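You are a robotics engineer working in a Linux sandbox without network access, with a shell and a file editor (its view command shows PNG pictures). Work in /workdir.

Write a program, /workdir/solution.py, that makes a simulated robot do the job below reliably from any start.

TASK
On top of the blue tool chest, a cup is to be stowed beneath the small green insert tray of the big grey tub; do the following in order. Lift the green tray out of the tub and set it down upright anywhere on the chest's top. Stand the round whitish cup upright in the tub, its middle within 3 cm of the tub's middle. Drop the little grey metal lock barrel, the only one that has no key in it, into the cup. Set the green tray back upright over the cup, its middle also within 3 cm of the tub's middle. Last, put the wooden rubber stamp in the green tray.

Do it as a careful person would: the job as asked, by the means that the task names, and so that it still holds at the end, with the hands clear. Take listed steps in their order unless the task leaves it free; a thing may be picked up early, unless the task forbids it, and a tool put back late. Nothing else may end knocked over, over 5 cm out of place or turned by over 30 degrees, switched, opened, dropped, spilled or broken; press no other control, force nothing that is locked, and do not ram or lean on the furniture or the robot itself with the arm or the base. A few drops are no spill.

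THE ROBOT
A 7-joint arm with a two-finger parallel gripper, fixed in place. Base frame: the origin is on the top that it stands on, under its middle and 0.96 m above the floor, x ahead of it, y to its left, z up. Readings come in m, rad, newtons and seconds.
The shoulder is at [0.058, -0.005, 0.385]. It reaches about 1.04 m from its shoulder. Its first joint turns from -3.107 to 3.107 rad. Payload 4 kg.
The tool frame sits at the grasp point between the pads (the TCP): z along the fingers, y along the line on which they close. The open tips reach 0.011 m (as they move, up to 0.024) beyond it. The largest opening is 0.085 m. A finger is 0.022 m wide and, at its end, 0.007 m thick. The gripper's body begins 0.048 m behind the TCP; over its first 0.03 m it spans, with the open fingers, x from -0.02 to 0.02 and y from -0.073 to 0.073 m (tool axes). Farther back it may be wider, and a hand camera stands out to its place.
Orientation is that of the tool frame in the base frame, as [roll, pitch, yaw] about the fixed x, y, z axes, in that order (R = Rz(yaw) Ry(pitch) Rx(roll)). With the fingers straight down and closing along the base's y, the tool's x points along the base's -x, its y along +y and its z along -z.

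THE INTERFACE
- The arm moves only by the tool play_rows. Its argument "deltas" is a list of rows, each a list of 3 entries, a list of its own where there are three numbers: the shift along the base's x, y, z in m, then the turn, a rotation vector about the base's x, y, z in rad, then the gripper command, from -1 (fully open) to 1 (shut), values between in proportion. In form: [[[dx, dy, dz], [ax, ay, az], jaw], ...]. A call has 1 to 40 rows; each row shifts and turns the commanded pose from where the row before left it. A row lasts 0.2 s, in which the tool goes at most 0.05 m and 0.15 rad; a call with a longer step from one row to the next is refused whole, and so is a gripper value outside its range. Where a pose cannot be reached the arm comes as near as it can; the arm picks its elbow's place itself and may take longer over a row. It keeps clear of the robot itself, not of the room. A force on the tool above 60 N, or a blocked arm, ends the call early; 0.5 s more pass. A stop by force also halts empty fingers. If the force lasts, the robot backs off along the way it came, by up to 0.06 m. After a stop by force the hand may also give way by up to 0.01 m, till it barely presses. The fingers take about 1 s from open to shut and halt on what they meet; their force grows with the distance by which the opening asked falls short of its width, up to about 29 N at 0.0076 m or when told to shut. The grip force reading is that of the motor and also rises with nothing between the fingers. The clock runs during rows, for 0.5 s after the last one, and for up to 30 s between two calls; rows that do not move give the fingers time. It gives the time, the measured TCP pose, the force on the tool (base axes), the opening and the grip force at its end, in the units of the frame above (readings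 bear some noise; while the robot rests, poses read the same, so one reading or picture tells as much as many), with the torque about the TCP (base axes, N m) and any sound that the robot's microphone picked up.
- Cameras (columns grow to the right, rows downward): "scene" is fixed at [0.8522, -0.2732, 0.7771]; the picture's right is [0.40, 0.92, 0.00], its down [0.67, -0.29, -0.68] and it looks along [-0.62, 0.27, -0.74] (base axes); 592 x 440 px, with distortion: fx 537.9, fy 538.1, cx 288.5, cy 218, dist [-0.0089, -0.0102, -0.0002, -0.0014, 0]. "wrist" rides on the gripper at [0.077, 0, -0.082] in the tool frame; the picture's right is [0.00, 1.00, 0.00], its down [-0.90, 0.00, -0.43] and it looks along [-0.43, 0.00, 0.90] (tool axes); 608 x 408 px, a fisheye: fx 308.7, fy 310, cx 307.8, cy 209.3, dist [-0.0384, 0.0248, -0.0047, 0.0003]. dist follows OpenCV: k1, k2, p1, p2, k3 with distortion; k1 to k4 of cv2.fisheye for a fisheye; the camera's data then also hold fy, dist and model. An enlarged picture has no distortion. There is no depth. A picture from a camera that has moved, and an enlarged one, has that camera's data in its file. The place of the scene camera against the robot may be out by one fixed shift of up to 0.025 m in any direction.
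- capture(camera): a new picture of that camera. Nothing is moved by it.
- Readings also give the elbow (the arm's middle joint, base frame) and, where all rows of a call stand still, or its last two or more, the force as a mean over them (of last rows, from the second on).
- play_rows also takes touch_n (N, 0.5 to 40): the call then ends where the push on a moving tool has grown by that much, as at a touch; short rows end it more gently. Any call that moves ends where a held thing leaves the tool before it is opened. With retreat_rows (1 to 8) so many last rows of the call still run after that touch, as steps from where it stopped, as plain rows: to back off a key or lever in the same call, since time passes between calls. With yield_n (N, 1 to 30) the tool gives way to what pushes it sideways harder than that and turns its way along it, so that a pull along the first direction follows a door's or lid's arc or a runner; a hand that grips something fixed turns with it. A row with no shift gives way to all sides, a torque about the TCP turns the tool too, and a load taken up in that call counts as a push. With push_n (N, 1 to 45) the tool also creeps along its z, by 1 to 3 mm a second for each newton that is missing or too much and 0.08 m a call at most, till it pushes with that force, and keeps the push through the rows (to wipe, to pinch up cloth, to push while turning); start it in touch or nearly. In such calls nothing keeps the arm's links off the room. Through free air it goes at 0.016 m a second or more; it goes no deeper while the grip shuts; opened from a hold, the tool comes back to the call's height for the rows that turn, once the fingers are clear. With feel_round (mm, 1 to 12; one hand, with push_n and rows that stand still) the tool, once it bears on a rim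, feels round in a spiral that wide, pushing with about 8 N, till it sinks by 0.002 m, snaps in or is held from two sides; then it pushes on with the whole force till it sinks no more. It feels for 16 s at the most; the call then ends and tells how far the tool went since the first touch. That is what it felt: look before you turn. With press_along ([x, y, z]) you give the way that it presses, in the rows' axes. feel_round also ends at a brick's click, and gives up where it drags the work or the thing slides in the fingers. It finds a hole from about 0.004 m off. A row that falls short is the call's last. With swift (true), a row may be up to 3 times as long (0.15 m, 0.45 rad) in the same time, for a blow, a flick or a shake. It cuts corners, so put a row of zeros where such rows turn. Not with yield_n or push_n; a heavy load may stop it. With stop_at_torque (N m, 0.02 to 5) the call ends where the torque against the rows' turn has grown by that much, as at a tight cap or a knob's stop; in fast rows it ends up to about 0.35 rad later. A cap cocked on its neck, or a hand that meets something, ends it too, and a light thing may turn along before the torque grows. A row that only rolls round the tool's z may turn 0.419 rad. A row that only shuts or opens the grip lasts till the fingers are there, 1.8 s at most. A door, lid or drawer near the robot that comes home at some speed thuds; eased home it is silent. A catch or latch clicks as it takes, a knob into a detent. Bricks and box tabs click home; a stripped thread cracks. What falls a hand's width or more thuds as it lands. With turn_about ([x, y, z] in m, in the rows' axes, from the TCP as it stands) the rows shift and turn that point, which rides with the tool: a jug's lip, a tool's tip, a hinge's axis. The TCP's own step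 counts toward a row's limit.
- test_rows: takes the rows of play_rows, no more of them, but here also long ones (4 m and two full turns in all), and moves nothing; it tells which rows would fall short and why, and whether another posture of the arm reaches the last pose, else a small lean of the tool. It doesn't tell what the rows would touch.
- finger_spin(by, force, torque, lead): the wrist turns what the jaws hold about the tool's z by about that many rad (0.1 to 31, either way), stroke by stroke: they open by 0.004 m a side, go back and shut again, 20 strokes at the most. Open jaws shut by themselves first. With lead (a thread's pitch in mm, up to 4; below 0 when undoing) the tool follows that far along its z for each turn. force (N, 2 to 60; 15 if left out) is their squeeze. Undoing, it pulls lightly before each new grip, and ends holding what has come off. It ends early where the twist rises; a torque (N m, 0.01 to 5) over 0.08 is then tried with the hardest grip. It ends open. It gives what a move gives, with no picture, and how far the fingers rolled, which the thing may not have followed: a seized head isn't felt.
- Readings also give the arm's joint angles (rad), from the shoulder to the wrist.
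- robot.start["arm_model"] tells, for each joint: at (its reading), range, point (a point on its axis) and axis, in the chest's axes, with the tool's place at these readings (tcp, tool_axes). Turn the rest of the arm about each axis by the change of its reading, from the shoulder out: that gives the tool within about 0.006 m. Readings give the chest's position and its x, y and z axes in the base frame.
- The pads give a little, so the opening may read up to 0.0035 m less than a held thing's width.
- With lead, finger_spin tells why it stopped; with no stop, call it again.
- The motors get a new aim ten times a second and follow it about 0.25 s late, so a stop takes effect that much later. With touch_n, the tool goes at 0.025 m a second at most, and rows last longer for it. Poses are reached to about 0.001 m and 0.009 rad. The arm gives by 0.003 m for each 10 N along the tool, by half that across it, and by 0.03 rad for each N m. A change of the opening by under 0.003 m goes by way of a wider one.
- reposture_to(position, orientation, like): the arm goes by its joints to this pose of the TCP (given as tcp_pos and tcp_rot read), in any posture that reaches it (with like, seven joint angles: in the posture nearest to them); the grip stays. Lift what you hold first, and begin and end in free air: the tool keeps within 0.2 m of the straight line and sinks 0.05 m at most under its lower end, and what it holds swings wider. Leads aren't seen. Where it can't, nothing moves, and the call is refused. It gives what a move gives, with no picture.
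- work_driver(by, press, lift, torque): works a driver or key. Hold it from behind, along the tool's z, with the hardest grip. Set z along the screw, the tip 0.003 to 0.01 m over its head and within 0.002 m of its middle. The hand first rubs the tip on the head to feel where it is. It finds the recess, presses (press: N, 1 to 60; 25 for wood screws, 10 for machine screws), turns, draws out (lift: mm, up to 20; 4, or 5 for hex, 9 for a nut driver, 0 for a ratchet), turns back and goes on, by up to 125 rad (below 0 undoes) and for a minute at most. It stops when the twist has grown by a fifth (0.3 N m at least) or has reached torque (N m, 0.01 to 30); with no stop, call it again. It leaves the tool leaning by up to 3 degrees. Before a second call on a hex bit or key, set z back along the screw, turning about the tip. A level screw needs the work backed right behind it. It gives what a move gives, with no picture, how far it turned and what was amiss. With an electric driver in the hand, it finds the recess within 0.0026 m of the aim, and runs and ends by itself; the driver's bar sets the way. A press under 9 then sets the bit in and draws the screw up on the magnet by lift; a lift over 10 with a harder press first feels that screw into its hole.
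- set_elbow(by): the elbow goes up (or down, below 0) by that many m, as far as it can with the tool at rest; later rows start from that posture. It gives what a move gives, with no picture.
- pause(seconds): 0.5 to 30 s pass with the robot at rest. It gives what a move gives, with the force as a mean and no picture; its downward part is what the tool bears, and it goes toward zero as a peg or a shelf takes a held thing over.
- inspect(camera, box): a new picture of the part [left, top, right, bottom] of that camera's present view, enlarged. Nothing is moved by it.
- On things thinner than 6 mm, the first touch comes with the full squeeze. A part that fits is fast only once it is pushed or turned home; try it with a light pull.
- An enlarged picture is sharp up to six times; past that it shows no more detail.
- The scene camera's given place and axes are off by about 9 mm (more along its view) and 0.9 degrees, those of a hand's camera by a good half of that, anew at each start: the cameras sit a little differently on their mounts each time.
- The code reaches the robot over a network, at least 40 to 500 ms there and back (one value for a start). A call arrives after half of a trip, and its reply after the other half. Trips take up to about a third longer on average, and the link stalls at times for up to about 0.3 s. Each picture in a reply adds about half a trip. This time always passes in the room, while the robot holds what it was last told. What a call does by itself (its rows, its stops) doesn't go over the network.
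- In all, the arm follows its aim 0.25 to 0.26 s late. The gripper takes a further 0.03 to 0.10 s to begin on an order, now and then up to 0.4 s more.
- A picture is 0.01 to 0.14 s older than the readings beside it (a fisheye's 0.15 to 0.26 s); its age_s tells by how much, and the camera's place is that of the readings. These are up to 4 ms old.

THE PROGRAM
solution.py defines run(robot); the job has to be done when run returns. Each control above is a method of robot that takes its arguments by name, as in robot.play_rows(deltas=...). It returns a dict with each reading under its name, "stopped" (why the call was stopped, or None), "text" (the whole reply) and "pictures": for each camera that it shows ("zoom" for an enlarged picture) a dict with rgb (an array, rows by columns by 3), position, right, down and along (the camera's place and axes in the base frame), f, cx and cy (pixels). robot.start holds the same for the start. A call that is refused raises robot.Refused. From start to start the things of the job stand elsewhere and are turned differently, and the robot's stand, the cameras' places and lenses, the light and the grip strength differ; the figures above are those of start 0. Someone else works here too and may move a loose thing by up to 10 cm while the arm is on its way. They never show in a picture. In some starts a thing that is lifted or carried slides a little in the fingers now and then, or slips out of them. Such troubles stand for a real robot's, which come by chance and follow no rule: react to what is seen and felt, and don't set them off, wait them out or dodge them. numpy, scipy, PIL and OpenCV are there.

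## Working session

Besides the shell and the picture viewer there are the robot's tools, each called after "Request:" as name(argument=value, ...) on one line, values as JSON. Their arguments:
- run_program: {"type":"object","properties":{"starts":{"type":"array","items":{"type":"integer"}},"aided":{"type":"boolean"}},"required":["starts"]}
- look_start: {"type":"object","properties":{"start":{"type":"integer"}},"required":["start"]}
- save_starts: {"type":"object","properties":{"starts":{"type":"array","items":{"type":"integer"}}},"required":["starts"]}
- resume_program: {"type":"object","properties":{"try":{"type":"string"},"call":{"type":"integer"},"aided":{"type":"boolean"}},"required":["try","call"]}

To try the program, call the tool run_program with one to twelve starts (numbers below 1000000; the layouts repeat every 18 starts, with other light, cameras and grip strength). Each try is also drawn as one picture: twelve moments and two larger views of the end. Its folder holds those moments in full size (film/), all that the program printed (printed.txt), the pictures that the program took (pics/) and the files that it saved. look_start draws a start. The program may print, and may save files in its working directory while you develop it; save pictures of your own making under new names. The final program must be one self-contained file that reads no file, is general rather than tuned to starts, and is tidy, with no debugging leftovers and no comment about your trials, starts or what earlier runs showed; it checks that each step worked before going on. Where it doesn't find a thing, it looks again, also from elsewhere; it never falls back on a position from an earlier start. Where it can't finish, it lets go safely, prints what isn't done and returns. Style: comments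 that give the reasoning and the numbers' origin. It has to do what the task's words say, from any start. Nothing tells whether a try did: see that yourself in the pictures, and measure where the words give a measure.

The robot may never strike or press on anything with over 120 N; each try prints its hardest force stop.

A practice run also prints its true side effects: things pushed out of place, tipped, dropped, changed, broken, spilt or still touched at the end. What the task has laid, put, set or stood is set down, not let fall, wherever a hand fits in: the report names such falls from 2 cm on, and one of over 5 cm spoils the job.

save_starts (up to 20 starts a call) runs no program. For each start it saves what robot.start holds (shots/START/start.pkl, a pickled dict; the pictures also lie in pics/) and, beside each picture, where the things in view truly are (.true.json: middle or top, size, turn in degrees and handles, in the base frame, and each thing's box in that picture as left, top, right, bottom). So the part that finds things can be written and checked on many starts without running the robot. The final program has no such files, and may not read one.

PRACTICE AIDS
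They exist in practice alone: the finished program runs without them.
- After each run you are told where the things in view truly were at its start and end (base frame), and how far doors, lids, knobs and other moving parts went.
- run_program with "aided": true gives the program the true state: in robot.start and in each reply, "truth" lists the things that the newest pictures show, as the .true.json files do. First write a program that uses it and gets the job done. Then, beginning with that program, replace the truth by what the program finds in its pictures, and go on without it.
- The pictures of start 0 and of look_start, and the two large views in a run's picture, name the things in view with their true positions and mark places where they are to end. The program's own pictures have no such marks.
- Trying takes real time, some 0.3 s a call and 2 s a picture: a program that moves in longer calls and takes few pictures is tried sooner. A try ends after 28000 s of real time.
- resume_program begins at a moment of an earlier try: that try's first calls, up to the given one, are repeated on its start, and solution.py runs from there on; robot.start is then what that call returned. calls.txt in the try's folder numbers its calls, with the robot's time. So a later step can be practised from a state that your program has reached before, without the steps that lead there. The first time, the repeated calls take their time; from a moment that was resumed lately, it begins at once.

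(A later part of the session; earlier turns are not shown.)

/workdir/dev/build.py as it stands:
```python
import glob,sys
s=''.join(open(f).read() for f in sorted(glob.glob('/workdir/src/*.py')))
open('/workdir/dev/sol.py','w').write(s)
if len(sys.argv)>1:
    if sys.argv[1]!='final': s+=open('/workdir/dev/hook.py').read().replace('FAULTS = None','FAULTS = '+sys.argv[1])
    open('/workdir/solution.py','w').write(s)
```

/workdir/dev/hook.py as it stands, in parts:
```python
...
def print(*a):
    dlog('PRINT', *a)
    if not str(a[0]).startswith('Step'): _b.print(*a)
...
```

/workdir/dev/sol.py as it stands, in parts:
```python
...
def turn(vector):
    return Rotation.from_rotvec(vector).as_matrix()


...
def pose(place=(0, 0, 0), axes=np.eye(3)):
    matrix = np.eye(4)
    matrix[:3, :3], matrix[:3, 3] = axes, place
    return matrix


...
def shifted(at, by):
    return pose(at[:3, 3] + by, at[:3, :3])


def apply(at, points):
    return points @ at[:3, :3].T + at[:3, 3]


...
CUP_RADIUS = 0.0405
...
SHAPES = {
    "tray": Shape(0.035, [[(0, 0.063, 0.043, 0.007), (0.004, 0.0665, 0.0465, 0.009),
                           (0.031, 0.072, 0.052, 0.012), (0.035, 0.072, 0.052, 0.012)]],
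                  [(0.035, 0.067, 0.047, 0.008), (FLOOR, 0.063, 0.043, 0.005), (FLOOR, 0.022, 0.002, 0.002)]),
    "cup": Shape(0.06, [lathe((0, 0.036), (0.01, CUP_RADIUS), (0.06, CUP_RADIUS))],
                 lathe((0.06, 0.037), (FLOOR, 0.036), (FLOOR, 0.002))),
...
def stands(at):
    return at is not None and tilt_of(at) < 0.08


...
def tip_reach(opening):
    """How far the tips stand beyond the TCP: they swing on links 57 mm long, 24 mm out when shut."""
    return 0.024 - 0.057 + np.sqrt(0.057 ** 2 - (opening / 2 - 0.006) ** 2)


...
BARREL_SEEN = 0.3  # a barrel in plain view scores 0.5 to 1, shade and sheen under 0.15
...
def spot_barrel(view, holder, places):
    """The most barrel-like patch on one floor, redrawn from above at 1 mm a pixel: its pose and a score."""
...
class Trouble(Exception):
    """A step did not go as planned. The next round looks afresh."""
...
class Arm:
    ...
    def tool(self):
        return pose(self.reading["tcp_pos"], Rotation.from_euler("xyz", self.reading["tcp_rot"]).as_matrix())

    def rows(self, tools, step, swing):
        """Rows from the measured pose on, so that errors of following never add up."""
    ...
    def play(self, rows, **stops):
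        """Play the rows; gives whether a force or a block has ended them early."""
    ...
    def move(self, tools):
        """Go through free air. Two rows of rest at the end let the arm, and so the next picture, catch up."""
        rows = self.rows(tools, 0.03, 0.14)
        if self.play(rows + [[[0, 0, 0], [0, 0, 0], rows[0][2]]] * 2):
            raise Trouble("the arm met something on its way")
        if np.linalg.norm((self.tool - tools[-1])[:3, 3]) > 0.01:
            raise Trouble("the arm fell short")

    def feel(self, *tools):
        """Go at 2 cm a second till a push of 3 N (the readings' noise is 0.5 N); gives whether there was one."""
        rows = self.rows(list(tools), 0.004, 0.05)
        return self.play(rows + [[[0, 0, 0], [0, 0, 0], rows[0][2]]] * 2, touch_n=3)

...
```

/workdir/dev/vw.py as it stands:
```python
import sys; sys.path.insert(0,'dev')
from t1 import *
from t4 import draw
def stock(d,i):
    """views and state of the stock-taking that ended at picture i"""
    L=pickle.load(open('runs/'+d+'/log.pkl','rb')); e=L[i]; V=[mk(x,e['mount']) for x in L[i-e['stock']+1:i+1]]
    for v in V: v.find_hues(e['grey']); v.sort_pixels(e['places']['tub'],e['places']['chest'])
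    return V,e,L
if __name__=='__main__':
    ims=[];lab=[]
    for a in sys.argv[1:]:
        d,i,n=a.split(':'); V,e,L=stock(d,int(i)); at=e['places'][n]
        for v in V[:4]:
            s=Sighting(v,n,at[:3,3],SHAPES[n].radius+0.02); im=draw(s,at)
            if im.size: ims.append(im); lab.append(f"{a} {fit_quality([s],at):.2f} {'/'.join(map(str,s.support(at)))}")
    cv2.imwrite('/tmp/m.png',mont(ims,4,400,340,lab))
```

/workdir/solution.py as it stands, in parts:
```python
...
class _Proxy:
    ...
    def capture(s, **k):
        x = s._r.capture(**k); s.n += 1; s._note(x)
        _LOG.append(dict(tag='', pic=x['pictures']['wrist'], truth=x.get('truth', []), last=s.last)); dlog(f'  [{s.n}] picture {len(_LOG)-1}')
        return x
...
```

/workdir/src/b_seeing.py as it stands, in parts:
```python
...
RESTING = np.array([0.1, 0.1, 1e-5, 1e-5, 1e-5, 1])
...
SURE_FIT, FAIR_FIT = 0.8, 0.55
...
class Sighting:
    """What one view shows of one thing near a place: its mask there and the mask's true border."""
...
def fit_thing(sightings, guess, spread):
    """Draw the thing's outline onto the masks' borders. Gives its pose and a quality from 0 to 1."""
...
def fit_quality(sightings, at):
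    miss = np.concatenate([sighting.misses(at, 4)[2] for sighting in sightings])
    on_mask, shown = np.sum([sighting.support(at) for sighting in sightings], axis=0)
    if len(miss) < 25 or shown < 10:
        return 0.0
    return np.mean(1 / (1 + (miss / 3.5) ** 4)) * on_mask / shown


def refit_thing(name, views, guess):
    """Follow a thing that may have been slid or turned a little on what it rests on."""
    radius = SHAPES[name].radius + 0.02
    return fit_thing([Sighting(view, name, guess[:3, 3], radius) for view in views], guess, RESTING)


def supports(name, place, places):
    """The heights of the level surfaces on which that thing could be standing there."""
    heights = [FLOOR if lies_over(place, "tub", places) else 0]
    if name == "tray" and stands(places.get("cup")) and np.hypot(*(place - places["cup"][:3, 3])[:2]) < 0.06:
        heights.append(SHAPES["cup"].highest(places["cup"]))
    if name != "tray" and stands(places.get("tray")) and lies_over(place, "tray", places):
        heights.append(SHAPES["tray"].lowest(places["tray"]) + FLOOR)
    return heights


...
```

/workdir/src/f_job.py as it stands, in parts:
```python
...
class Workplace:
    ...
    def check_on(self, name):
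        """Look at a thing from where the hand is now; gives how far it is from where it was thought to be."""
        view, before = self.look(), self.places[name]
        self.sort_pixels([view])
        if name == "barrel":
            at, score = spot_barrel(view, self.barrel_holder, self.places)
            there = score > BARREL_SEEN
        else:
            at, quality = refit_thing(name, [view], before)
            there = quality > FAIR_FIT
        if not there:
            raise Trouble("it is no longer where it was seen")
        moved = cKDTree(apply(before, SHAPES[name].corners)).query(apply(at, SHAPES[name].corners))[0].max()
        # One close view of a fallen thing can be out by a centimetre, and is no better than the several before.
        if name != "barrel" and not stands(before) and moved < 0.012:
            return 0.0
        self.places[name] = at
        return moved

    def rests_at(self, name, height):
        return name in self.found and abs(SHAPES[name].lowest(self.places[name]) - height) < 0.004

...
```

```bash
cd /workdir && cat dev/hook.py && grep -n "" runs/011_start16/log.txt | head -120
```

```text
# ======== development hook (never in the final program)
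import pickle as _pk, time as _t, traceback as _tb, builtins as _b
FAULTS = None
_F = open('log.txt', 'w'); _LOG = []; _N = {'parts tray': 'tray', 'spare pot': 'cup', 'torn-seal barrel': 'barrel', 'rubber stamp': 'stamp', 'key tote': 'tub'}
_TRUE = {}
def dlog(*a): _F.write(' '.join(map(str, a)) + '\n'); _F.flush()
def print(*a):
    dlog('PRINT', *a)
    if not str(a[0]).startswith('Step'): _b.print(*a)
def _fmt(at): return f"{np.round(at[:3,3],3).tolist()} yaw {np.degrees(yaw_of(at)):.0f} tilt {np.degrees(tilt_of(at)):.0f}"
def _err(n, at):
    t = _TRUE.get(n)
    return '' if not t else f" ERR {np.round((at[:3,3]-t['centre'])*1000).astype(int).tolist()} true tilt {t['tilt']}"
class _Proxy:
    def __init__(s, r): s._r = r; s.start = r.start; s.Refused = r.Refused; s.n = 0
    def _note(s, x):
        for t in x.get('truth', []):
            if t['name'] in _N and 'centre' in t: _TRUE[_N[t['name']]] = t
    def play_rows(s, **k):
        x = s._r.play_rows(**k); s.n += 1; s.last = {a: b for a, b in x.items() if a not in ('truth', 'pictures', 'text')}
        dlog(f"  [{s.n}] t{x['time']} rows {len(k['deltas'])}{' T' if 'touch_n' in k else ''} tcp {x['tcp_pos']} {x['tcp_rot']} w {x['width']} F {x['contact_force']}", x['stopped'] or '', x.get('heard', ''))
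        return x
    def test_rows(s, **k):
        x = s._r.test_rows(**k); s.n += 1
        if 'fall short' in x['text']: dlog('  TEST', x['text'][:300])
        return x
    def capture(s, **k):
        x = s._r.capture(**k); s.n += 1; s._note(x)
        _LOG.append(dict(tag='', pic=x['pictures']['wrist'], truth=x.get('truth', []), last=s.last)); dlog(f'  [{s.n}] picture {len(_LOG)-1}')
        return x
def _wrap(cls, name, after):
    f = getattr(cls, name)
    def g(self, *a, **k):
        t0 = _t.process_time(); r = f(self, *a, **k); after(self, r, _t.process_time() - t0, *a); return r
    setattr(cls, name, g)
def _stock(s, r, dt, views):
    _LOG[-1].update(stock=len(views), places=dict(s.places), found=set(s.found), mount=s.mount, grey=s.grey)
    dlog(f'STOCK {len(views)} views {dt:.1f}s found', sorted(s.found), s.barrel_holder)
    for n, at in s.places.items():
        if n != 'chest': dlog('     ', n, _fmt(at), _err(n, at))
_wrap(Workplace, 'take_stock', _stock)
_wrap(Workplace, 'get_bearings', lambda s, r, dt: dlog('MOUNT', np.round(s.mount, 4), 'chest', _fmt(s.places['chest'])))
_wrap(Workplace, 'check_on', lambda s, r, dt, n: dlog(f'CHECK {n} moved {r*1000:.1f}', _fmt(s.places[n]), _err(n, s.places[n])))
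_wrap(Job, 'plan', lambda s, r, dt, n, g: dlog(f'PLAN {n} {g.__name__} {dt:.1f}s', r and f"grip {_fmt(r[0].tool)} open {r[0].opening} cost {r[0].cost:.2f} goal {_fmt(r[1])} tool {_fmt(r[1] @ r[0].held)}"))
def _trace(name):
    f = globals()[name]
    def g(*a, **k):
        r = f(*a, **k)
        if name != 'spot_barrel' or r[1] > 0.1: dlog(f"    {name} {a[0] if isinstance(a[0], str) else a[1] if name == 'spot_barrel' else ''} q {r[-1]:.2f}")
        return r
    globals()[name] = g
for _n in ('refit_thing', 'search_thing', 'spot_barrel', 'fit_tub'): _trace(_n)
def _inject(p):
    if FAULTS.get('done'):
        ji = Job.__init__
        def init(s, r): ji(s, r); s.set_down |= set(FAULTS['done'])
        Job.__init__ = init; return
    rng = np.random.default_rng(int(p.start['pictures']['wrist']['rgb'].sum()) + FAULTS.get('seed', 0))
    st = dict(job=None, name=None, left=list(rng.choice(FAULTS['slip'], FAULTS.get('n', 1))) if FAULTS.get('slip') else [], moves=FAULTS.get('move', 0))
    co = Job.close_on
    def close_on(s, name, grip): co(s, name, grip); st.update(job=s, name=name)
    Job.close_on = close_on
    play = p.play_rows
    def play_rows(**k):
        j = st['job']; rows = k['deltas']
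        if j and j.arm.holding and 'touch_n' not in k and len(rows) > 6 and st['name'] in st['left'] and (st['name'] != 'tray' or j.cup_stowed() or rng.random() < 0.5):
            st['left'].remove(st['name']); n = int(rng.integers(3, len(rows) - 2)); x = play(deltas=rows[:n])
            z = [0, 0, 0]; play(deltas=[[z, z, 1 - 2 * min(0.085, x['width'] + 0.025) / 0.085]] * 5); x = play(deltas=[[z, z, 1]] * 6)
            dlog('INJECT slip', st['name'], x['tcp_pos']); x['stopped'] = 'the held thing left the tool' if x['width'] < 0.001 else None
            return x
        return play(**k)
    p.play_rows = play_rows
    wo = Job.work_on
    def work_on(s, name, goals):
        if st['moves'] and rng.random() < 0.3 and name in s.place.found:
            at = s.place.places[name]; sh = dict(SHAPES)[name]
            for _ in range(200):
                a = rng.uniform(0, 6.28); new = pose(at[:3, 3] + rng.uniform(0.01, 0.1) * np.array([np.cos(a), np.sin(a), 0]), turn(rng.uniform(-.5, .5) * Z) @ at[:3, :3])
                if cKDTree(s.place.points_of(but=[name])[:, :2][s.place.points_of(but=[name])[:, 2] > 0.008]).query(apply(new, sh.skin)[:, :2])[0].min() > 0.004 and lies_over(new[:3, 3], 'chest', s.place.places):
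                    st['moves'] -= 1; s.place.places[name] = new; dlog('INJECT belief', name, _fmt(new)); break
        return wo(s, name, goals)
    Job.work_on = work_on
_run = run
def run(robot):
    p = _Proxy(robot)
    if FAULTS: _inject(p)
    try: _run(p)
    except Exception: print(_tb.format_exc()); raise
    finally: _pk.dump(_LOG, open('log.pkl', 'wb'))
1:  [1] t6.7 rows 30 tcp [0.422, 0.0008, 0.318] [-3.14, -0.004, 0.0] w 0.0853 F [-0.9, -0.3, 0.0]  
2:  [2] picture 0
3:    fit_tub  q 0.98
4:  [3] t11.2 rows 8 tcp [0.4226, 0.0663, 0.2517] [3.14, 0.004, -0.002] w 0.0853 F [-0.2, 0.1, -0.5]  
5:  [4] picture 1
6:  [5] t17.4 rows 24 tcp [0.3991, -0.1286, 0.2784] [-3.14, -0.002, -1.566] w 0.0853 F [0.0, -0.7, -0.1]  
7:  [6] picture 2
8:  [7] t24.1 rows 27 tcp [0.3993, 0.0399, 0.2829] [3.139, 0.005, 1.562] w 0.0853 F [0.8, 0.0, -0.5]  
9:  [8] picture 3
10:    fit_tub  q 0.96
11:    fit_tub  q 0.96
12:    refit_thing tray q 1.00
13:    search_thing tray q 1.00
14:    refit_thing cup q 0.94
15:    search_thing cup q 0.94
16:    refit_thing stamp q 0.95
17:    search_thing stamp q 0.95
18:    spot_barrel chest q 0.95
19:    spot_barrel chest q 0.89
20:    spot_barrel chest q 0.82
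21:    spot_barrel chest q 0.89
22:STOCK 4 views 0.8s found ['barrel', 'cup', 'stamp', 'tray'] chest
23:      tub [0.395, 0.061, 0.05] yaw 0 tilt 0  ERR [0, 1, 0] true tilt 0
24:      tray [0.396, 0.062, 0.022] yaw 0 tilt 0  ERR [1, 2, 0] true tilt 0
25:      cup [0.491, -0.115, 0.03] yaw -2 tilt 0  ERR [2, 2, 0] true tilt 0
26:      stamp [0.525, -0.228, 0.039] yaw 89 tilt 0  ERR [2, 2, 0] true tilt 0
27:      barrel [0.27, -0.22, 0.007] yaw 178 tilt 90  ERR [3, 1, 1] true tilt 88
28:MOUNT [ 0.0031  0.0055 -0.0001  0.0067  0.0139  0.0065] chest [0.23, -0.038, 0.0] yaw 1 tilt 0
29:PRINT Step: set the tray down on the chest.
30:PLAN tray aside 2.2s grip [0.462, 0.062, 0.035] yaw 90 tilt 180 open 0.03 cost 0.44 goal [0.3, -0.13, 0.018] yaw 0 tilt 0 tool [0.368, -0.13, 0.031] yaw 90 tilt 173
31:  [10] t32.6 rows 10 tcp [0.4611, 0.0631, 0.1478] [-3.14, -0.005, 1.577] w 0.0299 F [0.1, -1.1, -0.4]  
32:  [11] picture 4
33:    refit_thing tray q 1.00
34:CHECK tray moved 1.2 [0.396, 0.061, 0.022] yaw 0 tilt 0  ERR [1, 1, 0] true tilt 0
35:  [12] t38.1 rows 21 T tcp [0.4647, 0.0582, 0.0752] [-3.138, 0.004, 1.578] w 0.0299 F [0.3, 0.1, -0.8]  
36:  [13] picture 5
37:    refit_thing tray q 1.00
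38:CHECK tray moved 0.8 [0.396, 0.06, 0.022] yaw 0 tilt 0  ERR [1, 0, 0] true tilt 0
39:  [14] t42.0 rows 13 T tcp [0.4615, 0.0626, 0.033] [3.136, 0.003, 1.567] w 0.0299 F [-0.4, -0.7, 0.1]  
40:  [15] t44.6 rows 7 tcp [0.461, 0.0624, 0.0347] [-3.129, 0.003, 1.567] w 0.0054 F [0.0, 0.6, 3.8]  
41:  [16] t49.0 rows 18 tcp [0.3693, -0.1316, 0.1251] [-3.035, -0.002, 1.576] w 0.003 F [-0.3, -0.5, -0.4]  
42:  [17] t54.6 rows 29 T tcp [0.367, -0.1273, 0.0391] [-3.026, -0.003, 1.576] w 0.003 F [0.7, 0.7, 0.8] stopped in row 24: the force on the tool changed by as much as was asked; the commanded pose now lies on the row's line, as far along as the tool got 
43:  [18] t57.2 rows 7 tcp [0.367, -0.1273, 0.0391] [-3.026, -0.003, 1.576] w 0.03 F [0.4, 0.2, 0.1]  
44:  [19] t59.3 rows 6 tcp [0.3807, -0.1257, 0.1515] [-3.026, -0.003, 1.576] w 0.03 F [-0.1, 0.7, 0.3]  
45:  [20] t67.0 rows 30 tcp [0.398, -0.1389, 0.2768] [-3.138, -0.002, -1.557] w 0.085 F [-0.4, 0.2, 0.0]  
46:  [21] picture 6
47:  [22] t73.7 rows 27 tcp [0.3955, 0.0345, 0.2799] [3.137, 0.003, 1.593] w 0.085 F [0.3, -0.2, 0.8]  
48:  [23] picture 7
49:    fit_tub  q 0.96
50:    refit_thing tray q 0.85
51:    refit_thing cup q 0.94
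52:    refit_thing stamp q 0.95
53:    spot_barrel chest q 0.98
54:    spot_barrel chest q 0.35
55:STOCK 2 views 0.2s found ['barrel', 'cup', 'stamp', 'tray'] chest
56:      tub [0.395, 0.061, 0.05] yaw 0 tilt 0  ERR [0, 1, 0] true tilt 0
57:      tray [0.301, -0.13, 0.018] yaw 1 tilt 0  ERR [3, -1, 0] true tilt 0
58:      cup [0.49, -0.115, 0.03] yaw 32 tilt 0  ERR [1, 2, 0] true tilt 0
59:      stamp [0.526, -0.227, 0.039] yaw 90 tilt 0  ERR [3, 3, 0] true tilt 0
60:      barrel [0.268, -0.22, 0.007] yaw 177 tilt 90  ERR [1, 1, 1] true tilt 88
61:PRINT Step: stand the cup in the tub.
62:PLAN cup into_tub 0.4s grip [0.482, -0.152, 0.054] yaw -13 tilt 180 open 0.03 cost 0.01 goal [0.395, 0.061, 0.034] yaw 105 tilt 0 tool [0.429, 0.042, 0.058] yaw 60 tilt 180
63:  [25] t82.5 rows 29 tcp [0.4827, -0.1538, 0.1496] [-3.14, 0.002, -0.228] w 0.0301 F [-0.2, 0.1, -0.2]  
64:  [26] picture 8
65:    refit_thing cup q 0.94
66:CHECK cup moved 2.2 [0.49, -0.116, 0.03] yaw 30 tilt 0  ERR [1, 1, 0] true tilt 0
67:  [27] t87.0 rows 16 T tcp [0.4799, -0.1507, 0.095] [-3.14, -0.005, -0.237] w 0.0296 F [-0.7, 0.1, 0.2]  
68:  [28] picture 9
69:    refit_thing cup q 0.94
70:CHECK cup moved 1.2 [0.49, -0.116, 0.03] yaw 29 tilt 0  ERR [1, 1, 0] true tilt 0
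71:  [29] t90.9 rows 13 T tcp [0.4817, -0.1518, 0.0538] [-3.14, 0.002, -0.229] w 0.0296 F [-0.6, -0.2, 0.0]  
72:  [30] t93.6 rows 7 tcp [0.4815, -0.1517, 0.0537] [-3.14, 0.004, -0.229] w 0.0051 F [0.3, 0.3, 0.4]  
73:  [31] t96.0 rows 8 tcp [0.4764, -0.0912, 0.1896] [3.138, -0.003, 0.136] w 0.0051 F [0.8, -0.1, -0.7]  
74:  [32] t98.3 rows 5 tcp [0.4764, -0.0916, 0.1897] [3.14, -0.004, 0.133] w 0.03 F [1.6, 0.0, 0.4]  
75:  [33] t100.7 rows 6 tcp [0.4764, -0.0916, 0.1896] [3.14, -0.004, 0.133] w 0.0 F [0.7, -0.3, -0.4]  
76:INJECT slip cup [0.4764, -0.0916, 0.1896]
77:PRINT The cup: it slipped from the fingers.
78:  [34] t102.4 rows 4 tcp [0.4763, -0.0902, 0.2501] [3.14, -0.005, 0.135] w 0.0 F [0.4, 0.3, -0.5]  
79:  [35] t107.6 rows 17 tcp [0.4001, -0.1378, 0.279] [-3.14, 0.002, -1.554] w 0.0846 F [0.4, -0.2, 0.4]  
80:  [36] picture 10
81:  [37] t114.3 rows 27 tcp [0.3937, 0.0352, 0.2789] [-3.14, 0.0, 1.588] w 0.0846 F [0.2, -0.6, -0.4]  
82:  [38] picture 11
83:    fit_tub  q 0.94
84:    refit_thing tray q 0.89
85:    refit_thing cup q 0.95
86:    refit_thing stamp q 0.93
87:    spot_barrel chest q 0.90
88:    spot_barrel chest q 0.24
89:STOCK 2 views 0.3s found ['barrel', 'cup', 'stamp', 'tray'] chest
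90:      tub [0.395, 0.062, 0.05] yaw 0 tilt 0  ERR [0, 2, 0] true tilt 0
91:      tray [0.301, -0.13, 0.018] yaw 1 tilt 0  ERR [3, -1, 0] true tilt 0
92:      cup [0.484, -0.125, 0.03] yaw 38 tilt 0  ERR [1, 3, 0] true tilt 0
93:      stamp [0.525, -0.227, 0.039] yaw 89 tilt 0  ERR [2, 3, 0] true tilt 0
94:      barrel [0.268, -0.22, 0.007] yaw 177 tilt 90  ERR [1, 1, 1] true tilt 88
95:PRINT Step: stand the cup in the tub.
96:PLAN cup into_tub 0.4s grip [0.479, -0.164, 0.054] yaw -7 tilt 180 open 0.03 cost 0.02 goal [0.395, 0.062, 0.034] yaw 105 tilt 0 tool [0.429, 0.042, 0.058] yaw 60 tilt 180
97:  [40] t122.8 rows 27 tcp [0.4811, -0.1646, 0.1501] [3.138, 0.003, -0.122] w 0.0303 F [0.3, 0.1, -0.4]  
98:  [41] picture 12
99:    refit_thing cup q 0.94
100:CHECK cup moved 2.1 [0.484, -0.127, 0.03] yaw 39 tilt 0  ERR [1, 1, 0] true tilt 0
101:  [42] t127.4 rows 16 T tcp [0.4797, -0.1624, 0.0953] [3.138, 0.003, -0.122] w 0.0303 F [0.2, -0.1, -0.2]  
102:  [43] picture 13
103:    refit_thing cup q 0.94
104:CHECK cup moved 0.8 [0.484, -0.127, 0.03] yaw 38 tilt 0  ERR [1, 1, 0] true tilt 0
105:  [44] t131.3 rows 13 T tcp [0.4797, -0.1641, 0.0526] [-3.138, -0.005, -0.122] w 0.0303 F [0.1, 0.7, -0.2]  
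106:  [45] t134.2 rows 7 tcp [0.4797, -0.1642, 0.0527] [-3.138, -0.005, -0.122] w 0.0039 F [0.6, 0.9, 1.6]  
107:  [46] t137.4 rows 18 tcp [0.4643, -0.0469, 0.1901] [-3.14, 0.002, 0.497] w 0.0002 F [-0.1, -0.7, -0.3] stopped in row 13: the held thing left the tool; the commanded pose is now the measured one thud
108:PRINT The cup: it slipped from the fingers.
109:  [47] t139.3 rows 5 tcp [0.4645, -0.0466, 0.25] [-3.14, 0.0, 0.496] w 0.0002 F [-0.1, 0.7, -1.0]  
110:  [48] t145.0 rows 19 tcp [0.3958, 0.033, 0.2798] [-3.139, -0.001, 1.594] w 0.0849 F [-0.9, -0.8, -0.2]  
111:  [49] picture 14
112:  [50] t151.8 rows 27 tcp [0.3993, -0.134, 0.2806] [-3.142, 0.003, -1.552] w 0.0849 F [0.2, 0.3, -0.6]  
113:  [51] picture 15
114:    fit_tub  q 0.94
115:    refit_thing tray q 0.88
116:    refit_thing cup q 0.15
117:    search_thing cup q 0.72
118:    refit_thing stamp q 0.93
119:    spot_barrel chest q 0.33
120:    spot_barrel chest q 0.89
```

```bash
cd /workdir && cat dev/summ.py dev/chk.py; cat runs/011_start16/printed.txt
```

```text
import sys,glob,re,numpy as np,collections
Q=collections.defaultdict(list)
for d in sorted(glob.glob('runs/%s_*'%sys.argv[1]),key=lambda d:int(d.split('start')[1])):
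    T=open(d+'/log.txt').read().split('\n')
    errs=[max(abs(int(v)) for v in re.search(r'ERR \[(.*?)\]',l).group(1).split(',')) for l in T if l.startswith('CHECK') and 'ERR' in l]
    stock=[int(l.split()[1]) for l in T if l.startswith('STOCK')]
    for i,l in enumerate(T):
        m=re.match(r'\s+(refit_thing|spot_barrel|search_thing) (\w+) q (.*)',l)
        if m: Q[(m[1],m[2],'check' if T[i+1].startswith('CHECK') else 'stock')].append((float(m[3]),d[5:],i+1))
    cal=[l.split()[-1] for l in T if 'fit_tub' in l][:6]
    print(d[5:],'cal',' '.join(cal),'views',stock,'check err',max(errs,default=None),'moved',[l.split()[1]+l.split()[3] for l in T if l.startswith('CHECK') and float(l.split()[3])>6],'tests',sum('TEST' in l for l in T),'thud',sum('thud' in l for l in T))
if len(sys.argv)>2:
  for k in sorted(Q):
    a=sorted(Q[k]); print(k,len(a),'med',a[len(a)//2][0],a[:3])
import sys; sys.path.insert(0,'dev')
from vw import *
ims=[];lab=[]
for a in sys.argv[1:]:
    d,i,n=a.split(':'); i=int(i); L=pickle.load(open('runs/'+d+'/log.pkl','rb')); e=[x for x in L[:i] if 'stock' in x][-1]
    v=mk(L[i],e['mount']); v.find_hues(e['grey']); v.sort_pixels(e['places']['tub'],e['places']['chest']); b=e['places'][n]
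    at,q=refit_thing(n,[v],b); s=Sighting(v,n,b[:3,3],SHAPES[n].radius+0.02)
    ims+=[draw(s,b,crop=False),draw(s,at,crop=False)]; lab+=[a+' before %.2f'%fit_quality([s],b),'after %.2f'%q]
cv2.imwrite('/tmp/m.png',mont(ims,2,760,510,lab))
The cup: it slipped from the fingers.
The cup: it slipped from the fingers.
First the stamp is set aside.
First the stamp is set aside.
First the stamp is set aside.
First the stamp is set aside.
Stopped: six attempts to stand the cup in the tub have failed. Not done: stand the cup in the tub; drop the barrel into the cup; set the tray over the cup; put the stamp in the tray.
```

```bash
cd /workdir && grep -H "left the tool" runs/0{09,10,11,12,13,14,15,16}_*/log.txt | cut -c1-200; echo; grep -H INJECT runs/011_*/log.txt | cut -c1-150
python3 - <<'E'
p='src/f_job.py'; s=open(p).read()
old=s[s.index("        if name == \"barrel\":\n            at, score = spot_barrel(view, self.barrel_holder"):s.index("    def rests_at")]
new='''        if name == "barrel":
            at, score = spot_barrel(view, self.barrel_holder, self.places)
            there = score > BARREL_SEEN
        else:
            at, quality = refit_thing(name, [view], before)
            there = quality > FAIR_FIT
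            # One close view leaves a fallen thing's pose partly open, so the pose from several stays while it fits.
            if not stands(before) and fit_quality(sightings_near(name, [view], before), before) > max(FAIR_FIT, quality - 0.1):
                return 0.0
        if not there:
            raise Trouble("it is no longer where it was seen")
        self.places[name] = at
        return cKDTree(apply(before, SHAPES[name].corners)).query(apply(at, SHAPES[name].corners))[0].max()

'''
open(p,'w').write(s.replace(old,new))
p='src/b_seeing.py'; s=open(p).read()
old=s[s.index("def refit_thing"):s.index("def supports")]
new='''def sightings_near(name, views, at):
    return [Sighting(view, name, at[:3, 3], SHAPES[name].radius + 0.02) for view in views]


def refit_thing(name, views, guess):
    """Follow a thing that may have been slid or turned a little on what it rests on."""
    return fit_thing(sightings_near(name, views, guess), guess, RESTING)


'''
open(p,'w').write(s.replace(old,new))
E
python3 dev/build.py "dict(done=['tray'])"
```

```text
runs/011_start16/log.txt:  [46] t137.4 rows 18 tcp [0.4643, -0.0469, 0.1901] [-3.14, 0.002, 0.497] w 0.0002 F [-0.1, -0.7, -0.3] stopped in row 13: the held thing left the tool; the commanded pose is 

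runs/011_start15/log.txt:INJECT slip cup [0.3758, -0.0243, 0.1349]
runs/011_start15/log.txt:INJECT belief cup [0.305, -0.018, 0.048] yaw -109 tilt 74
runs/011_start16/log.txt:INJECT slip cup [0.4764, -0.0916, 0.1896]
runs/011_start16/log.txt:INJECT belief cup [0.448, -0.167, 0.046] yaw 25 tilt 92
runs/011_start17/log.txt:INJECT slip cup [0.4919, -0.0526, 0.188]
runs/011_start17/log.txt:INJECT belief cup [0.476, 0.024, 0.045] yaw 173 tilt 88
runs/011_start18/log.txt:INJECT slip cup [0.4512, -0.0107, 0.1789]
runs/011_start19/log.txt:INJECT slip cup [0.4957, -0.1226, 0.1902]
runs/011_start19/log.txt:INJECT belief cup [0.491, -0.094, 0.03] yaw -16 tilt 0
runs/011_start19/log.txt:INJECT slip stamp [0.47, -0.1562, 0.1261]
runs/011_start20/log.txt:INJECT belief cup [0.47, -0.103, 0.03] yaw -38 tilt 0
runs/011_start20/log.txt:INJECT slip cup [0.4536, -0.0286, 0.1894]
runs/011_start21/log.txt:INJECT slip cup [0.4392, -0.1409, 0.1885]
runs/011_start21/log.txt:INJECT slip cup [0.4717, -0.1757, 0.1213]
runs/011_start21/log.txt:INJECT belief tray [0.298, -0.203, 0.018] yaw -1 tilt 0
runs/011_start22/log.txt:INJECT belief tray [0.365, 0.057, 0.022] yaw 28 tilt 0
runs/011_start22/log.txt:INJECT slip tray [0.4627, 0.0602, 0.1328]
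runs/011_start22/log.txt:INJECT slip stamp [0.4702, -0.107, 0.1772]
```

Request:
resume_program(try="011_start17", call=47, aided=true)

```text
start 17: the program ran to its end; ended at 344 s after 81 calls; force stops 0; side effects: none; picture: runs/017_start17/film.png
truly, at the start (base frame, m): parts tray middle [0.395, 0.06, 0.022], turned 180.0 degrees; tool chest top top [0.23, -0.04, 0.0], turned 180.0 degrees; spare pot middle [0.521, -0.116, 0.03], turned -1.0 degrees; key tote top [0.395, 0.06, 0.004], turned -90.0 degrees; torn-seal barrel middle [0.267, -0.221, 0.006], turned 177.0 degrees; rubber stamp middle [0.456, -0.231, 0.039], turned -31.0 degrees
truly, at the end (base frame, m): parts tray middle [0.397, 0.061, 0.082], turned 0.0 degrees; tool chest top top [0.23, -0.04, 0.0], turned 180.0 degrees; spare pot middle [0.396, 0.061, 0.034], turned 52.0 degrees; rubber stamp middle [0.397, 0.059, 0.107], turned 0.0 degrees; key tote middle [0.395, 0.059, 0.05], turned -90.0 degrees; top tool chest drawer middle [0.23, 0.059, -0.088], slid to 0.0 (shut 0.0, open 0.375)
truly, parts that move: top tool chest drawer slides from 0 (shut) to 375 (open) mm: 0 at the start, 0 to 0 on the way, 0 at the end; second tool chest drawer slides from 0 (shut) to 375 (open) mm: 0 at the start, 0 to 0 on the way, 0 at the end; grease pump slides from 0 (shut) to 22 (open) mm: -0 at the start, -0 to -0 on the way, -0 at the end; third tool chest drawer slides from 0 (shut) to 375 (open) mm: 0 at the start, 0 to 0 on the way, 0 at the end
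First the cup is stood up.
Done: the cup with the barrel is under the tray, and the stamp is in the tray.
```

Request:
resume_program(try="011_start16", call=47, aided=true)

```text
start 16: the program ran to its end; ended at 452 s after 91 calls; force stops 0; side effects: spare pot tipped; picture: runs/018_start16/film.png
truly, at the start (base frame, m): parts tray middle [0.395, 0.06, 0.022], turned 180.0 degrees; tool chest top top [0.23, -0.04, 0.0], turned 180.0 degrees; spare pot middle [0.489, -0.117, 0.03], turned 72.0 degrees; key tote top [0.395, 0.06, 0.004], turned -90.0 degrees; torn-seal barrel middle [0.267, -0.221, 0.006], turned 177.0 degrees; rubber stamp middle [0.523, -0.23, 0.039], turned 89.0 degrees; key tote middle [0.395, 0.06, 0.05], turned -90.0 degrees
truly, at the end (base frame, m): parts tray middle [0.298, -0.129, 0.018], turned -180.0 degrees; tool chest top top [0.23, -0.04, 0.0], turned 180.0 degrees; spare pot middle [0.448, -0.218, 0.041], turned 177.0 degrees; key tote top [0.395, 0.06, 0.004], turned -90.0 degrees; torn-seal barrel middle [0.267, -0.221, 0.006], turned 177.0 degrees; rubber stamp middle [0.523, -0.23, 0.039], turned 89.0 degrees; key tote middle [0.395, 0.06, 0.05], turned -90.0 degrees
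truly, parts that move: top tool chest drawer slides from 0 (shut) to 375 (open) mm: 0 at the start, 0 to 0 on the way, 0 at the end; grease pump slides from 0 (shut) to 22 (open) mm: -0 at the start, -0 to -0 on the way, -0 at the end
First the cup is stood up.
First the cup is stood up.
First the cup is stood up.
First the cup is stood up.
First the cup is stood up.
First the cup is stood up.
Stopped: six attempts to stand the cup in the tub have failed. Not done: stand the cup in the tub; drop the barrel into the cup; set the tray over the cup; put the stamp in the tray.
```

```bash
cd /workdir && cut -c1-230 runs/018_start16/log.txt | grep -v "spot_barrel\|fit_tub\|  tub \|  tray \|  stamp \|  barrel \|refit_thing tray\|refit_thing stamp" | head -90
```

```text
  [1] t143.2 rows 10 tcp [0.4234, -0.0015, 0.3194] [-3.142, 0.0, 0.005] w 0.0848 F [-0.4, -0.2, -0.4]  
  [2] picture 0
  [3] t147.9 rows 8 tcp [0.4221, 0.0679, 0.2481] [3.14, 0.002, -0.004] w 0.0848 F [0.2, -0.1, 0.2]  
  [4] picture 1
  [5] t154.0 rows 24 tcp [0.4006, -0.1306, 0.2817] [-3.133, 0.002, -1.566] w 0.0848 F [-0.3, 0.0, 0.1]  
  [6] picture 2
  [7] t160.9 rows 27 tcp [0.3976, 0.0414, 0.2806] [3.14, -0.002, 1.569] w 0.0848 F [-0.2, -0.4, 0.6]  
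  [8] picture 3
    search_thing tray q 0.86
    search_thing cup q 0.83
    search_thing stamp q 0.95
STOCK 4 views 3.7s found ['barrel', 'cup', 'stamp', 'tray'] chest
      cup [0.454, -0.184, 0.04] yaw -3 tilt 90  ERR [1, 0, -1] true tilt 90
  [9] t170.4 rows 18 tcp [0.4189, 0.0607, 0.2493] [-3.142, 0.002, 0.005] w 0.0848 F [0.0, 0.1, -0.1]  
  [10] picture 4
  [11] t174.7 rows 15 tcp [0.4388, -0.1456, 0.2489] [3.142, 0.0, -0.003] w 0.0848 F [0.3, -1.0, 0.9]  
  [12] picture 5
    search_thing cup q 0.85
STOCK 6 views 4.7s found ['barrel', 'cup', 'stamp', 'tray'] chest
      cup [0.455, -0.184, 0.04] yaw -4 tilt 90  ERR [2, 0, -1] true tilt 90
MOUNT [0.0036 0.0057 0.     0.0062 0.0124 0.0089] chest [0.23, -0.038, 0.0] yaw 0 tilt 0
PRINT Step: stand the cup in the tub.
PRINT First the cup is stood up.
  [13] t185.2 rows 17 tcp [0.4576, -0.155, 0.1647] [3.138, -0.002, 1.504] w 0.0001 F [0.1, 0.3, 0.0]  
  [14] picture 6
    refit_thing cup q 0.94
CHECK cup moved 0.0 [0.455, -0.184, 0.04] yaw -4 tilt 90  ERR [2, 0, -1] true tilt 90
  [15] t190.1 rows 19 T tcp [0.4548, -0.1543, 0.1033] [3.138, -0.002, 1.504] w 0.0001 F [-0.6, 0.4, 1.0] stopped in row 18: the force on the tool changed by as much as was asked; the commanded pose now lies on the row's line, as f
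  [16] t194.5 rows 18 tcp [0.4604, -0.0914, 0.0616] [3.138, -0.002, 1.504] w 0.0001 F [0.1, 0.4, -0.6]  
  [17] t196.5 rows 6 tcp [0.4615, -0.0696, 0.1544] [-3.137, 0.005, 1.503] w 0.0001 F [0.4, 0.2, 0.1]  
  [18] t204.0 rows 28 tcp [0.3941, -0.1408, 0.2796] [-3.14, 0.0, -1.567] w 0.0853 F [-0.2, -0.5, -0.3]  
  [19] picture 7
  [20] t210.7 rows 27 tcp [0.3969, 0.0352, 0.2783] [3.14, -0.003, 1.567] w 0.0853 F [-0.7, -0.1, -0.2]  
  [21] picture 8
    search_thing cup q 0.68
STOCK 2 views 1.5s found ['barrel', 'cup', 'stamp', 'tray'] chest
      cup [0.452, -0.186, 0.04] yaw -5 tilt 90  ERR [-1, 1, -1] true tilt 90
  [22] t217.0 rows 18 tcp [0.4182, 0.0601, 0.2502] [3.14, 0.0, 0.003] w 0.0853 F [0.2, -0.7, 0.9]  
  [23] picture 9
  [24] t221.4 rows 15 tcp [0.4388, -0.1456, 0.252] [3.14, 0.0, 0.003] w 0.0853 F [0.7, 0.2, -0.2]  
  [25] picture 10
    search_thing cup q 0.81
STOCK 4 views 2.7s found ['barrel', 'cup', 'stamp', 'tray'] chest
      cup [0.454, -0.186, 0.04] yaw -5 tilt 90  ERR [1, 1, -1] true tilt 90
PRINT Step: stand the cup in the tub.
PRINT First the cup is stood up.
  [26] t230.0 rows 17 tcp [0.4557, -0.1565, 0.1628] [-3.136, 0.0, 1.476] w 0.0 F [-0.2, 0.3, -0.1]  
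  [27] picture 11
    refit_thing cup q 0.94
CHECK cup moved 0.0 [0.454, -0.186, 0.04] yaw -5 tilt 90  ERR [1, 1, -1] true tilt 90
  [28] t234.7 rows 18 T tcp [0.4573, -0.1555, 0.1032] [3.14, 0.002, 1.483] w 0.0 F [-0.4, -0.3, 1.7] stopped in row 17: the force on the tool changed by as much as was asked; the commanded pose now lies on the row's line, as far a
  [29] t239.2 rows 18 tcp [0.4615, -0.0942, 0.0607] [3.14, 0.002, 1.483] w 0.0 F [0.1, 0.6, -0.2]  
  [30] t241.2 rows 6 tcp [0.4638, -0.0767, 0.1541] [-3.138, 0.0, 1.483] w 0.0 F [-0.3, -0.5, 0.5]  
  [31] t248.8 rows 28 tcp [0.3965, -0.1369, 0.2788] [3.136, -0.003, -1.569] w 0.0848 F [0.2, -0.3, 0.7]  
  [32] picture 12
  [33] t255.5 rows 27 tcp [0.3949, 0.0364, 0.281] [-3.142, 0.003, 1.569] w 0.0848 F [-0.3, -0.7, 0.2]  
  [34] picture 13
    search_thing cup q 0.67
STOCK 2 views 1.4s found ['barrel', 'cup', 'stamp', 'tray'] chest
      cup [0.452, -0.189, 0.04] yaw -3 tilt 90  ERR [0, 1, -1] true tilt 90
  [35] t261.8 rows 18 tcp [0.4168, 0.0594, 0.2503] [-3.14, -0.005, -0.002] w 0.0848 F [-0.1, 0.1, -0.5]  
  [36] picture 14
  [37] t266.1 rows 15 tcp [0.4391, -0.1429, 0.2512] [-3.136, 0.004, 0.0] w 0.0848 F [-0.3, 0.7, -0.8]  
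  [38] picture 15
    search_thing cup q 0.80
STOCK 4 views 2.8s found ['barrel', 'cup', 'stamp', 'tray'] chest
      cup [0.453, -0.19, 0.04] yaw -4 tilt 90  ERR [1, 0, -1] true tilt 90
PRINT Step: stand the cup in the tub.
PRINT First the cup is stood up.
  [39] t274.7 rows 17 tcp [0.4558, -0.1613, 0.1622] [3.138, 0.002, 1.496] w 0.0001 F [-0.3, 0.2, -0.1]  
  [40] picture 16
    refit_thing cup q 0.95
CHECK cup moved 0.0 [0.453, -0.19, 0.04] yaw -4 tilt 90  ERR [1, 0, -1] true tilt 90
  [41] t279.5 rows 18 T tcp [0.455, -0.1625, 0.1038] [3.138, 0.002, 1.496] w 0.0001 F [-0.9, -0.8, 0.8] stopped in row 17: the force on the tool changed by as much as was asked; the commanded pose now lies on the row's line, as fa
  [42] t283.9 rows 18 tcp [0.4594, -0.0972, 0.0618] [3.138, 0.002, 1.496] w 0.0001 F [0.5, 0.0, 0.8]  
  [43] t286.1 rows 7 tcp [0.4604, -0.0797, 0.154] [-3.134, 0.0, 1.494] w 0.0001 F [-0.2, 0.1, 0.2]  
  [44] t293.7 rows 28 tcp [0.3958, -0.1359, 0.2821] [-3.139, -0.002, -1.571] w 0.0853 F [0.6, 0.1, 0.0]  
  [45] picture 17
  [46] t300.6 rows 27 tcp [0.3942, 0.0344, 0.2795] [3.137, -0.003, 1.569] w 0.0853 F [0.2, 0.7, -0.6]  
  [47] picture 18
    search_thing cup q 0.68
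STOCK 2 views 1.4s found ['barrel', 'cup', 'stamp', 'tray'] chest
      cup [0.452, -0.193, 0.04] yaw -3 tilt 90  ERR [0, 1, -1] true tilt 90
  [48] t306.9 rows 18 tcp [0.4207, 0.059, 0.2487] [-3.14, 0.002, 0.0] w 0.0853 F [-0.5, -0.8, -0.2]  
  [49] picture 19
  [50] t311.3 rows 15 tcp [0.4366, -0.1452, 0.2523] [-3.14, 0.003, 0.0] w 0.0853 F [-1.1, -0.3, 0.4]  
  [51] picture 20
    search_thing cup q 0.81
STOCK 4 views 2.7s found ['barrel', 'cup', 'stamp', 'tray'] chest
      cup [0.453, -0.194, 0.04] yaw -4 tilt 90  ERR [1, 0, -1] true tilt 90
```

View /workdir/runs/018_start16/film.png

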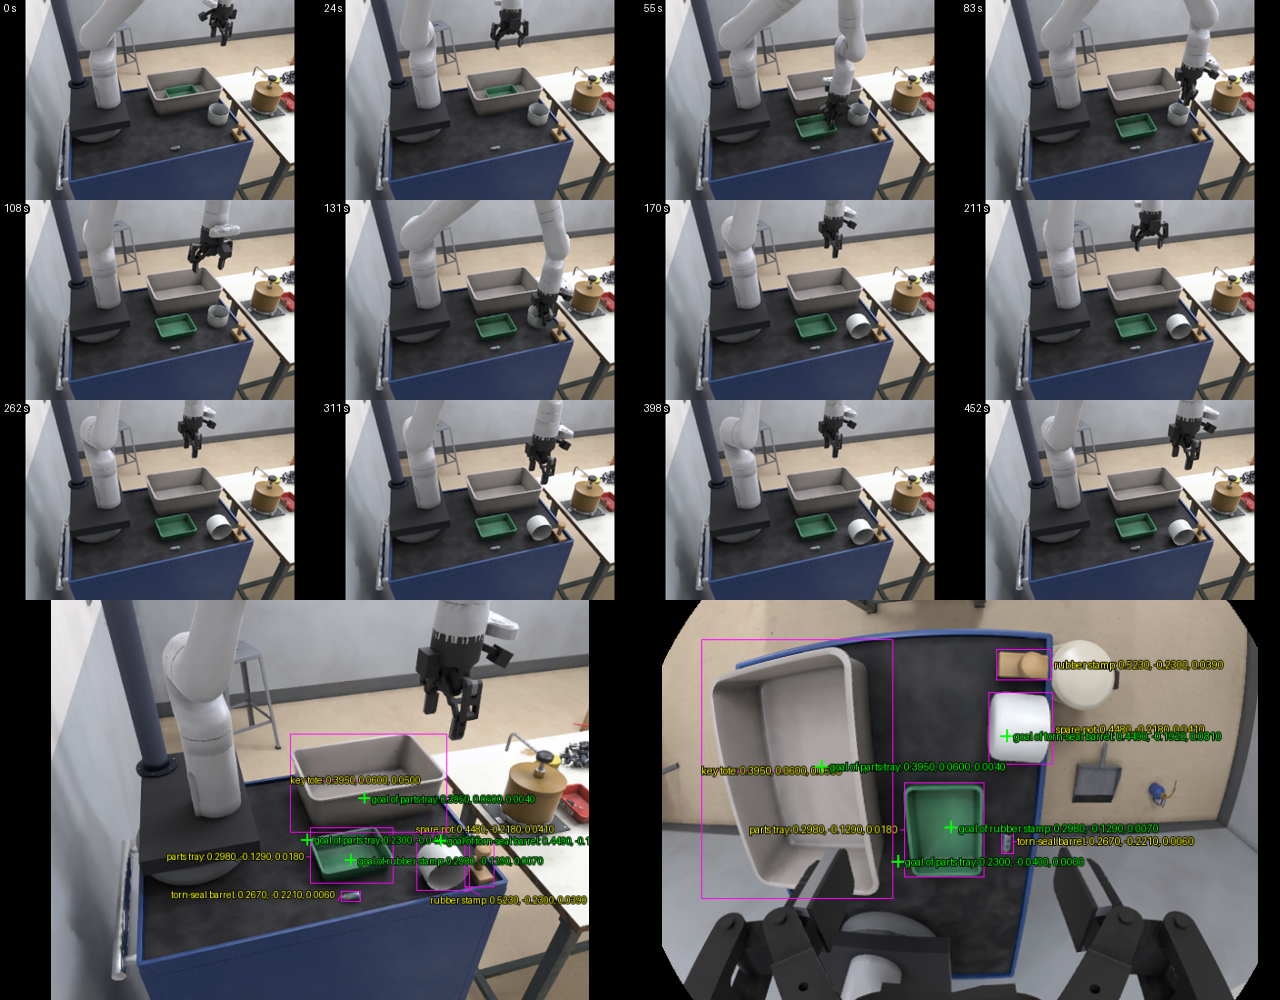

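```bash
cd /workdir && for r in 013_start15 015_start20 016_start18 017_start17; do echo == $r; grep -A9 "stood up" runs/$r/log.txt | grep -v "picture\|refit" | cut -c1-150; done; python3 - <<'E'
import pickle
L=pickle.load(open('/workdir/runs/018_start16/log.pkl','rb'))
for i in (6,11):
  for t in L[i]['truth']:
    if t['name']=='spare pot': print({k:v for k,v in t.items()})
E
```

```text
== 013_start15
PRINT First the cup is stood up.
  [13] t139.9 rows 18 tcp [0.3183, 0.0412, 0.1691] [-3.138, 0.007, 0.178] w 0.0 F [0.1, 0.2, -0.1]  
CHECK cup moved 7.6 [0.288, 0.035, 0.044] yaw -74 tilt 90  ERR [-4, -3, 0] true tilt 90
PRINT The cup: it has rolled on.
  [15] t141.4 rows 4 tcp [0.3179, 0.0415, 0.2285] [-3.14, 0.002, 0.178] w 0.0 F [-0.2, -0.9, -0.2]  
  [16] t146.5 rows 18 tcp [0.396, -0.0182, 0.2809] [3.14, 0.0, 1.574] w 0.0855 F [0.4, -0.3, -0.7]  
  [18] t152.6 rows 27 tcp [0.3951, -0.1911, 0.2802] [-3.138, 0.0, -1.571] w 0.0855 F [0.1, 0.0, 0.2]  
--
PRINT First the cup is stood up.
  [24] t171.3 rows 18 tcp [0.3194, 0.0414, 0.1678] [3.14, -0.006, 0.171] w 0.0 F [-0.8, -0.3, -0.1]  
CHECK cup moved 7.3 [0.288, 0.035, 0.044] yaw -74 tilt 90  ERR [-4, -3, 0] true tilt 90
PRINT The cup: it has rolled on.
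  [26] t173.0 rows 5 tcp [0.3186, 0.0416, 0.2281] [3.14, -0.007, 0.173] w 0.0 F [-0.2, -0.2, 0.5]  
  [27] t178.2 rows 18 tcp [0.3953, -0.0189, 0.2796] [-3.141, -0.002, 1.576] w 0.0849 F [-0.4, -0.1, 0.8]  
  [29] t184.2 rows 27 tcp [0.3951, -0.1915, 0.2794] [-3.14, 0.003, -1.576] w 0.0849 F [-0.1, 0.6, 0.0]  
--
PRINT First the cup is stood up.
  [35] t203.0 rows 18 tcp [0.3176, 0.0416, 0.1697] [3.136, 0.002, 0.171] w 0.0 F [0.2, 0.0, -0.6]  
CHECK cup moved 9.0 [0.288, 0.035, 0.044] yaw -73 tilt 90  ERR [-4, -3, 0] true tilt 90
PRINT The cup: it has rolled on.
  [37] t204.7 rows 5 tcp [0.3185, 0.042, 0.2292] [3.136, 0.0, 0.171] w 0.0 F [-0.9, 0.3, -0.8]  
  [38] t209.8 rows 18 tcp [0.3951, -0.0189, 0.2799] [-3.133, 0.004, 1.574] w 0.0848 F [1.0, 0.3, -0.2]  
  [40] t215.9 rows 27 tcp [0.3952, -0.1915, 0.2799] [3.14, 0.002, -1.567] w 0.0848 F [-0.1, -0.2, 0.0]  
--
PRINT First the cup is stood up.
  [46] t234.4 rows 18 tcp [0.3195, 0.0409, 0.1688] [-3.14, 0.002, 0.178] w 0.0 F [0.3, -0.4, -1.1]  
CHECK cup moved 5.7 [0.288, 0.035, 0.044] yaw -76 tilt 90  ERR [-4, -3, 0] true tilt 90
  [48] t238.8 rows 19 T tcp [0.319, 0.0408, 0.1079] [-3.138, -0.005, 0.178] w 0.0 F [-0.7, 0.5, 0.6] stopped in row 18: the force on the tool changed 
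  [49] t242.9 rows 18 tcp [0.3809, 0.0529, 0.073] [-3.14, 0.002, 0.178] w 0.0 F [0.3, 0.5, -0.7]  
  [50] t244.7 rows 6 tcp [0.4007, 0.0554, 0.1583] [-3.14, 0.0, 0.169] w 0.0 F [-0.5, -0.2, 0.6]  
  [51] t250.2 rows 18 tcp [0.3957, -0.0184, 0.281] [-3.142, 0.004, 1.574] w 0.0853 F [0.2, -0.1, -0.7]  
== 015_start20
PRINT First the cup is stood up.
  [51] t251.6 rows 15 tcp [0.3886, 0.0547, 0.1684] [-3.141, 0.0, 0.009] w 0.0 F [0.1, -0.4, 0.7]  
CHECK cup moved 0.0 [0.359, 0.057, 0.044] yaw -90 tilt 90  ERR [1, 1, 0] true tilt 90
  [53] t255.9 rows 19 T tcp [0.389, 0.0589, 0.1077] [-3.141, 0.0, 0.009] w 0.0 F [0.6, 0.3, 1.4] stopped in row 18: the force on the tool changed by a
  [54] t260.1 rows 18 tcp [0.4519, 0.0577, 0.0769] [-3.14, 0.0, 0.009] w 0.0 F [0.2, 0.1, -0.2]  
  [55] t261.7 rows 5 tcp [0.4714, 0.0571, 0.1586] [3.141, -0.002, 0.004] w 0.0 F [-0.1, -0.9, 0.6]  
  [56] t267.1 rows 18 tcp [0.3938, 0.033, 0.2801] [3.141, 0.007, 1.567] w 0.0853 F [0.4, -0.1, -0.2]  
== 016_start18
== 017_start17
PRINT First the cup is stood up.
  [13] t165.3 rows 23 tcp [0.4848, 0.0727, 0.1687] [3.142, 0.005, -1.581] w 0.0 F [0.0, -0.3, 0.1]  
CHECK cup moved 0.0 [0.484, 0.103, 0.044] yaw 179 tilt 90  ERR [0, 2, -1] true tilt 90
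  [15] t169.6 rows 19 T tcp [0.4837, 0.0747, 0.1076] [3.142, 0.005, -1.581] w 0.0 F [0.2, -0.7, 1.3] stopped in row 18: the force on the tool changed 
  [16] t173.8 rows 18 tcp [0.4835, 0.01, 0.0749] [3.142, 0.005, -1.581] w 0.0 F [0.0, 0.5, -0.5]  
  [17] t175.8 rows 7 tcp [0.4836, -0.009, 0.1581] [-3.141, -0.009, -1.58] w 0.0 F [0.4, -0.3, 0.6]  
  [18] t183.5 rows 30 tcp [0.3957, 0.0318, 0.2798] [3.14, 0.005, 1.566] w 0.0851 F [-0.1, 0.3, 0.1]  
{'name': 'spare pot', 'centre': [0.453, -0.184, 0.041], 'size': [0.082, 0.08, 0.06], 'yaw': 177.0, 'tilt': 90, 'foot_top_z': [-0.007, 0.09]}
{'name': 'spare pot', 'centre': [0.453, -0.187, 0.041], 'size': [0.082, 0.08, 0.06], 'yaw': 177.0, 'tilt': 90, 'foot_top_z': [-0.008, 0.09]}
```

```bash
cd /workdir && cat > dev/exp1.py <<'E'

import time
def cup_truth(robot):
    for t in robot.capture(camera='scene')['truth']:
        if t['name']=='spare pot': return t
def run(robot):
    arm=Arm(robot)
    t=cup_truth(robot); print(t)
    at=pose(t['centre'],turn(np.radians(-3)*Z)@turn(np.pi/2*X))
    ahead=-at[:3,2]; print(ahead)
    edge,pivot=at[:3,3]+0.02*ahead-CUP_RADIUS*Z,np.cross(Z,ahead)
    spots=[edge+turn(a*pivot)@(2*CUP_RADIUS*Z)+OFF*ahead+tip_reach(0)*Z for a in np.linspace(0,0.9,10)]
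    tools=[pose(s,np.c_[ahead,np.cross(-Z,ahead),-Z]) for s in spots]
    arm.opening=0
    arm.move([shifted(tools[0],0.15*Z),shifted(tools[0],0.02*Z)])
    arm.feel(shifted(tools[0],-0.005*Z)); sunk=arm.tool[2,3]-tools[0][2,3]; print('sunk',sunk)
    for k in range(1,10):
        arm.play(arm.rows([shifted(arm.tool,(tools[k]-tools[k-1])[:3,3])],0.005,0.05),push_n=2)
        t=cup_truth(robot); print(k,arm.reading['tcp_pos'],arm.reading['contact_force'],t['centre'],t['tilt'])
        if k in (2,4,6): robot.inspect(camera='scene',box=[400,200,560,330])
OFF=0.009
E
cat dev/sol.py dev/exp1.py > solution.py
```

```text
(no output)
```

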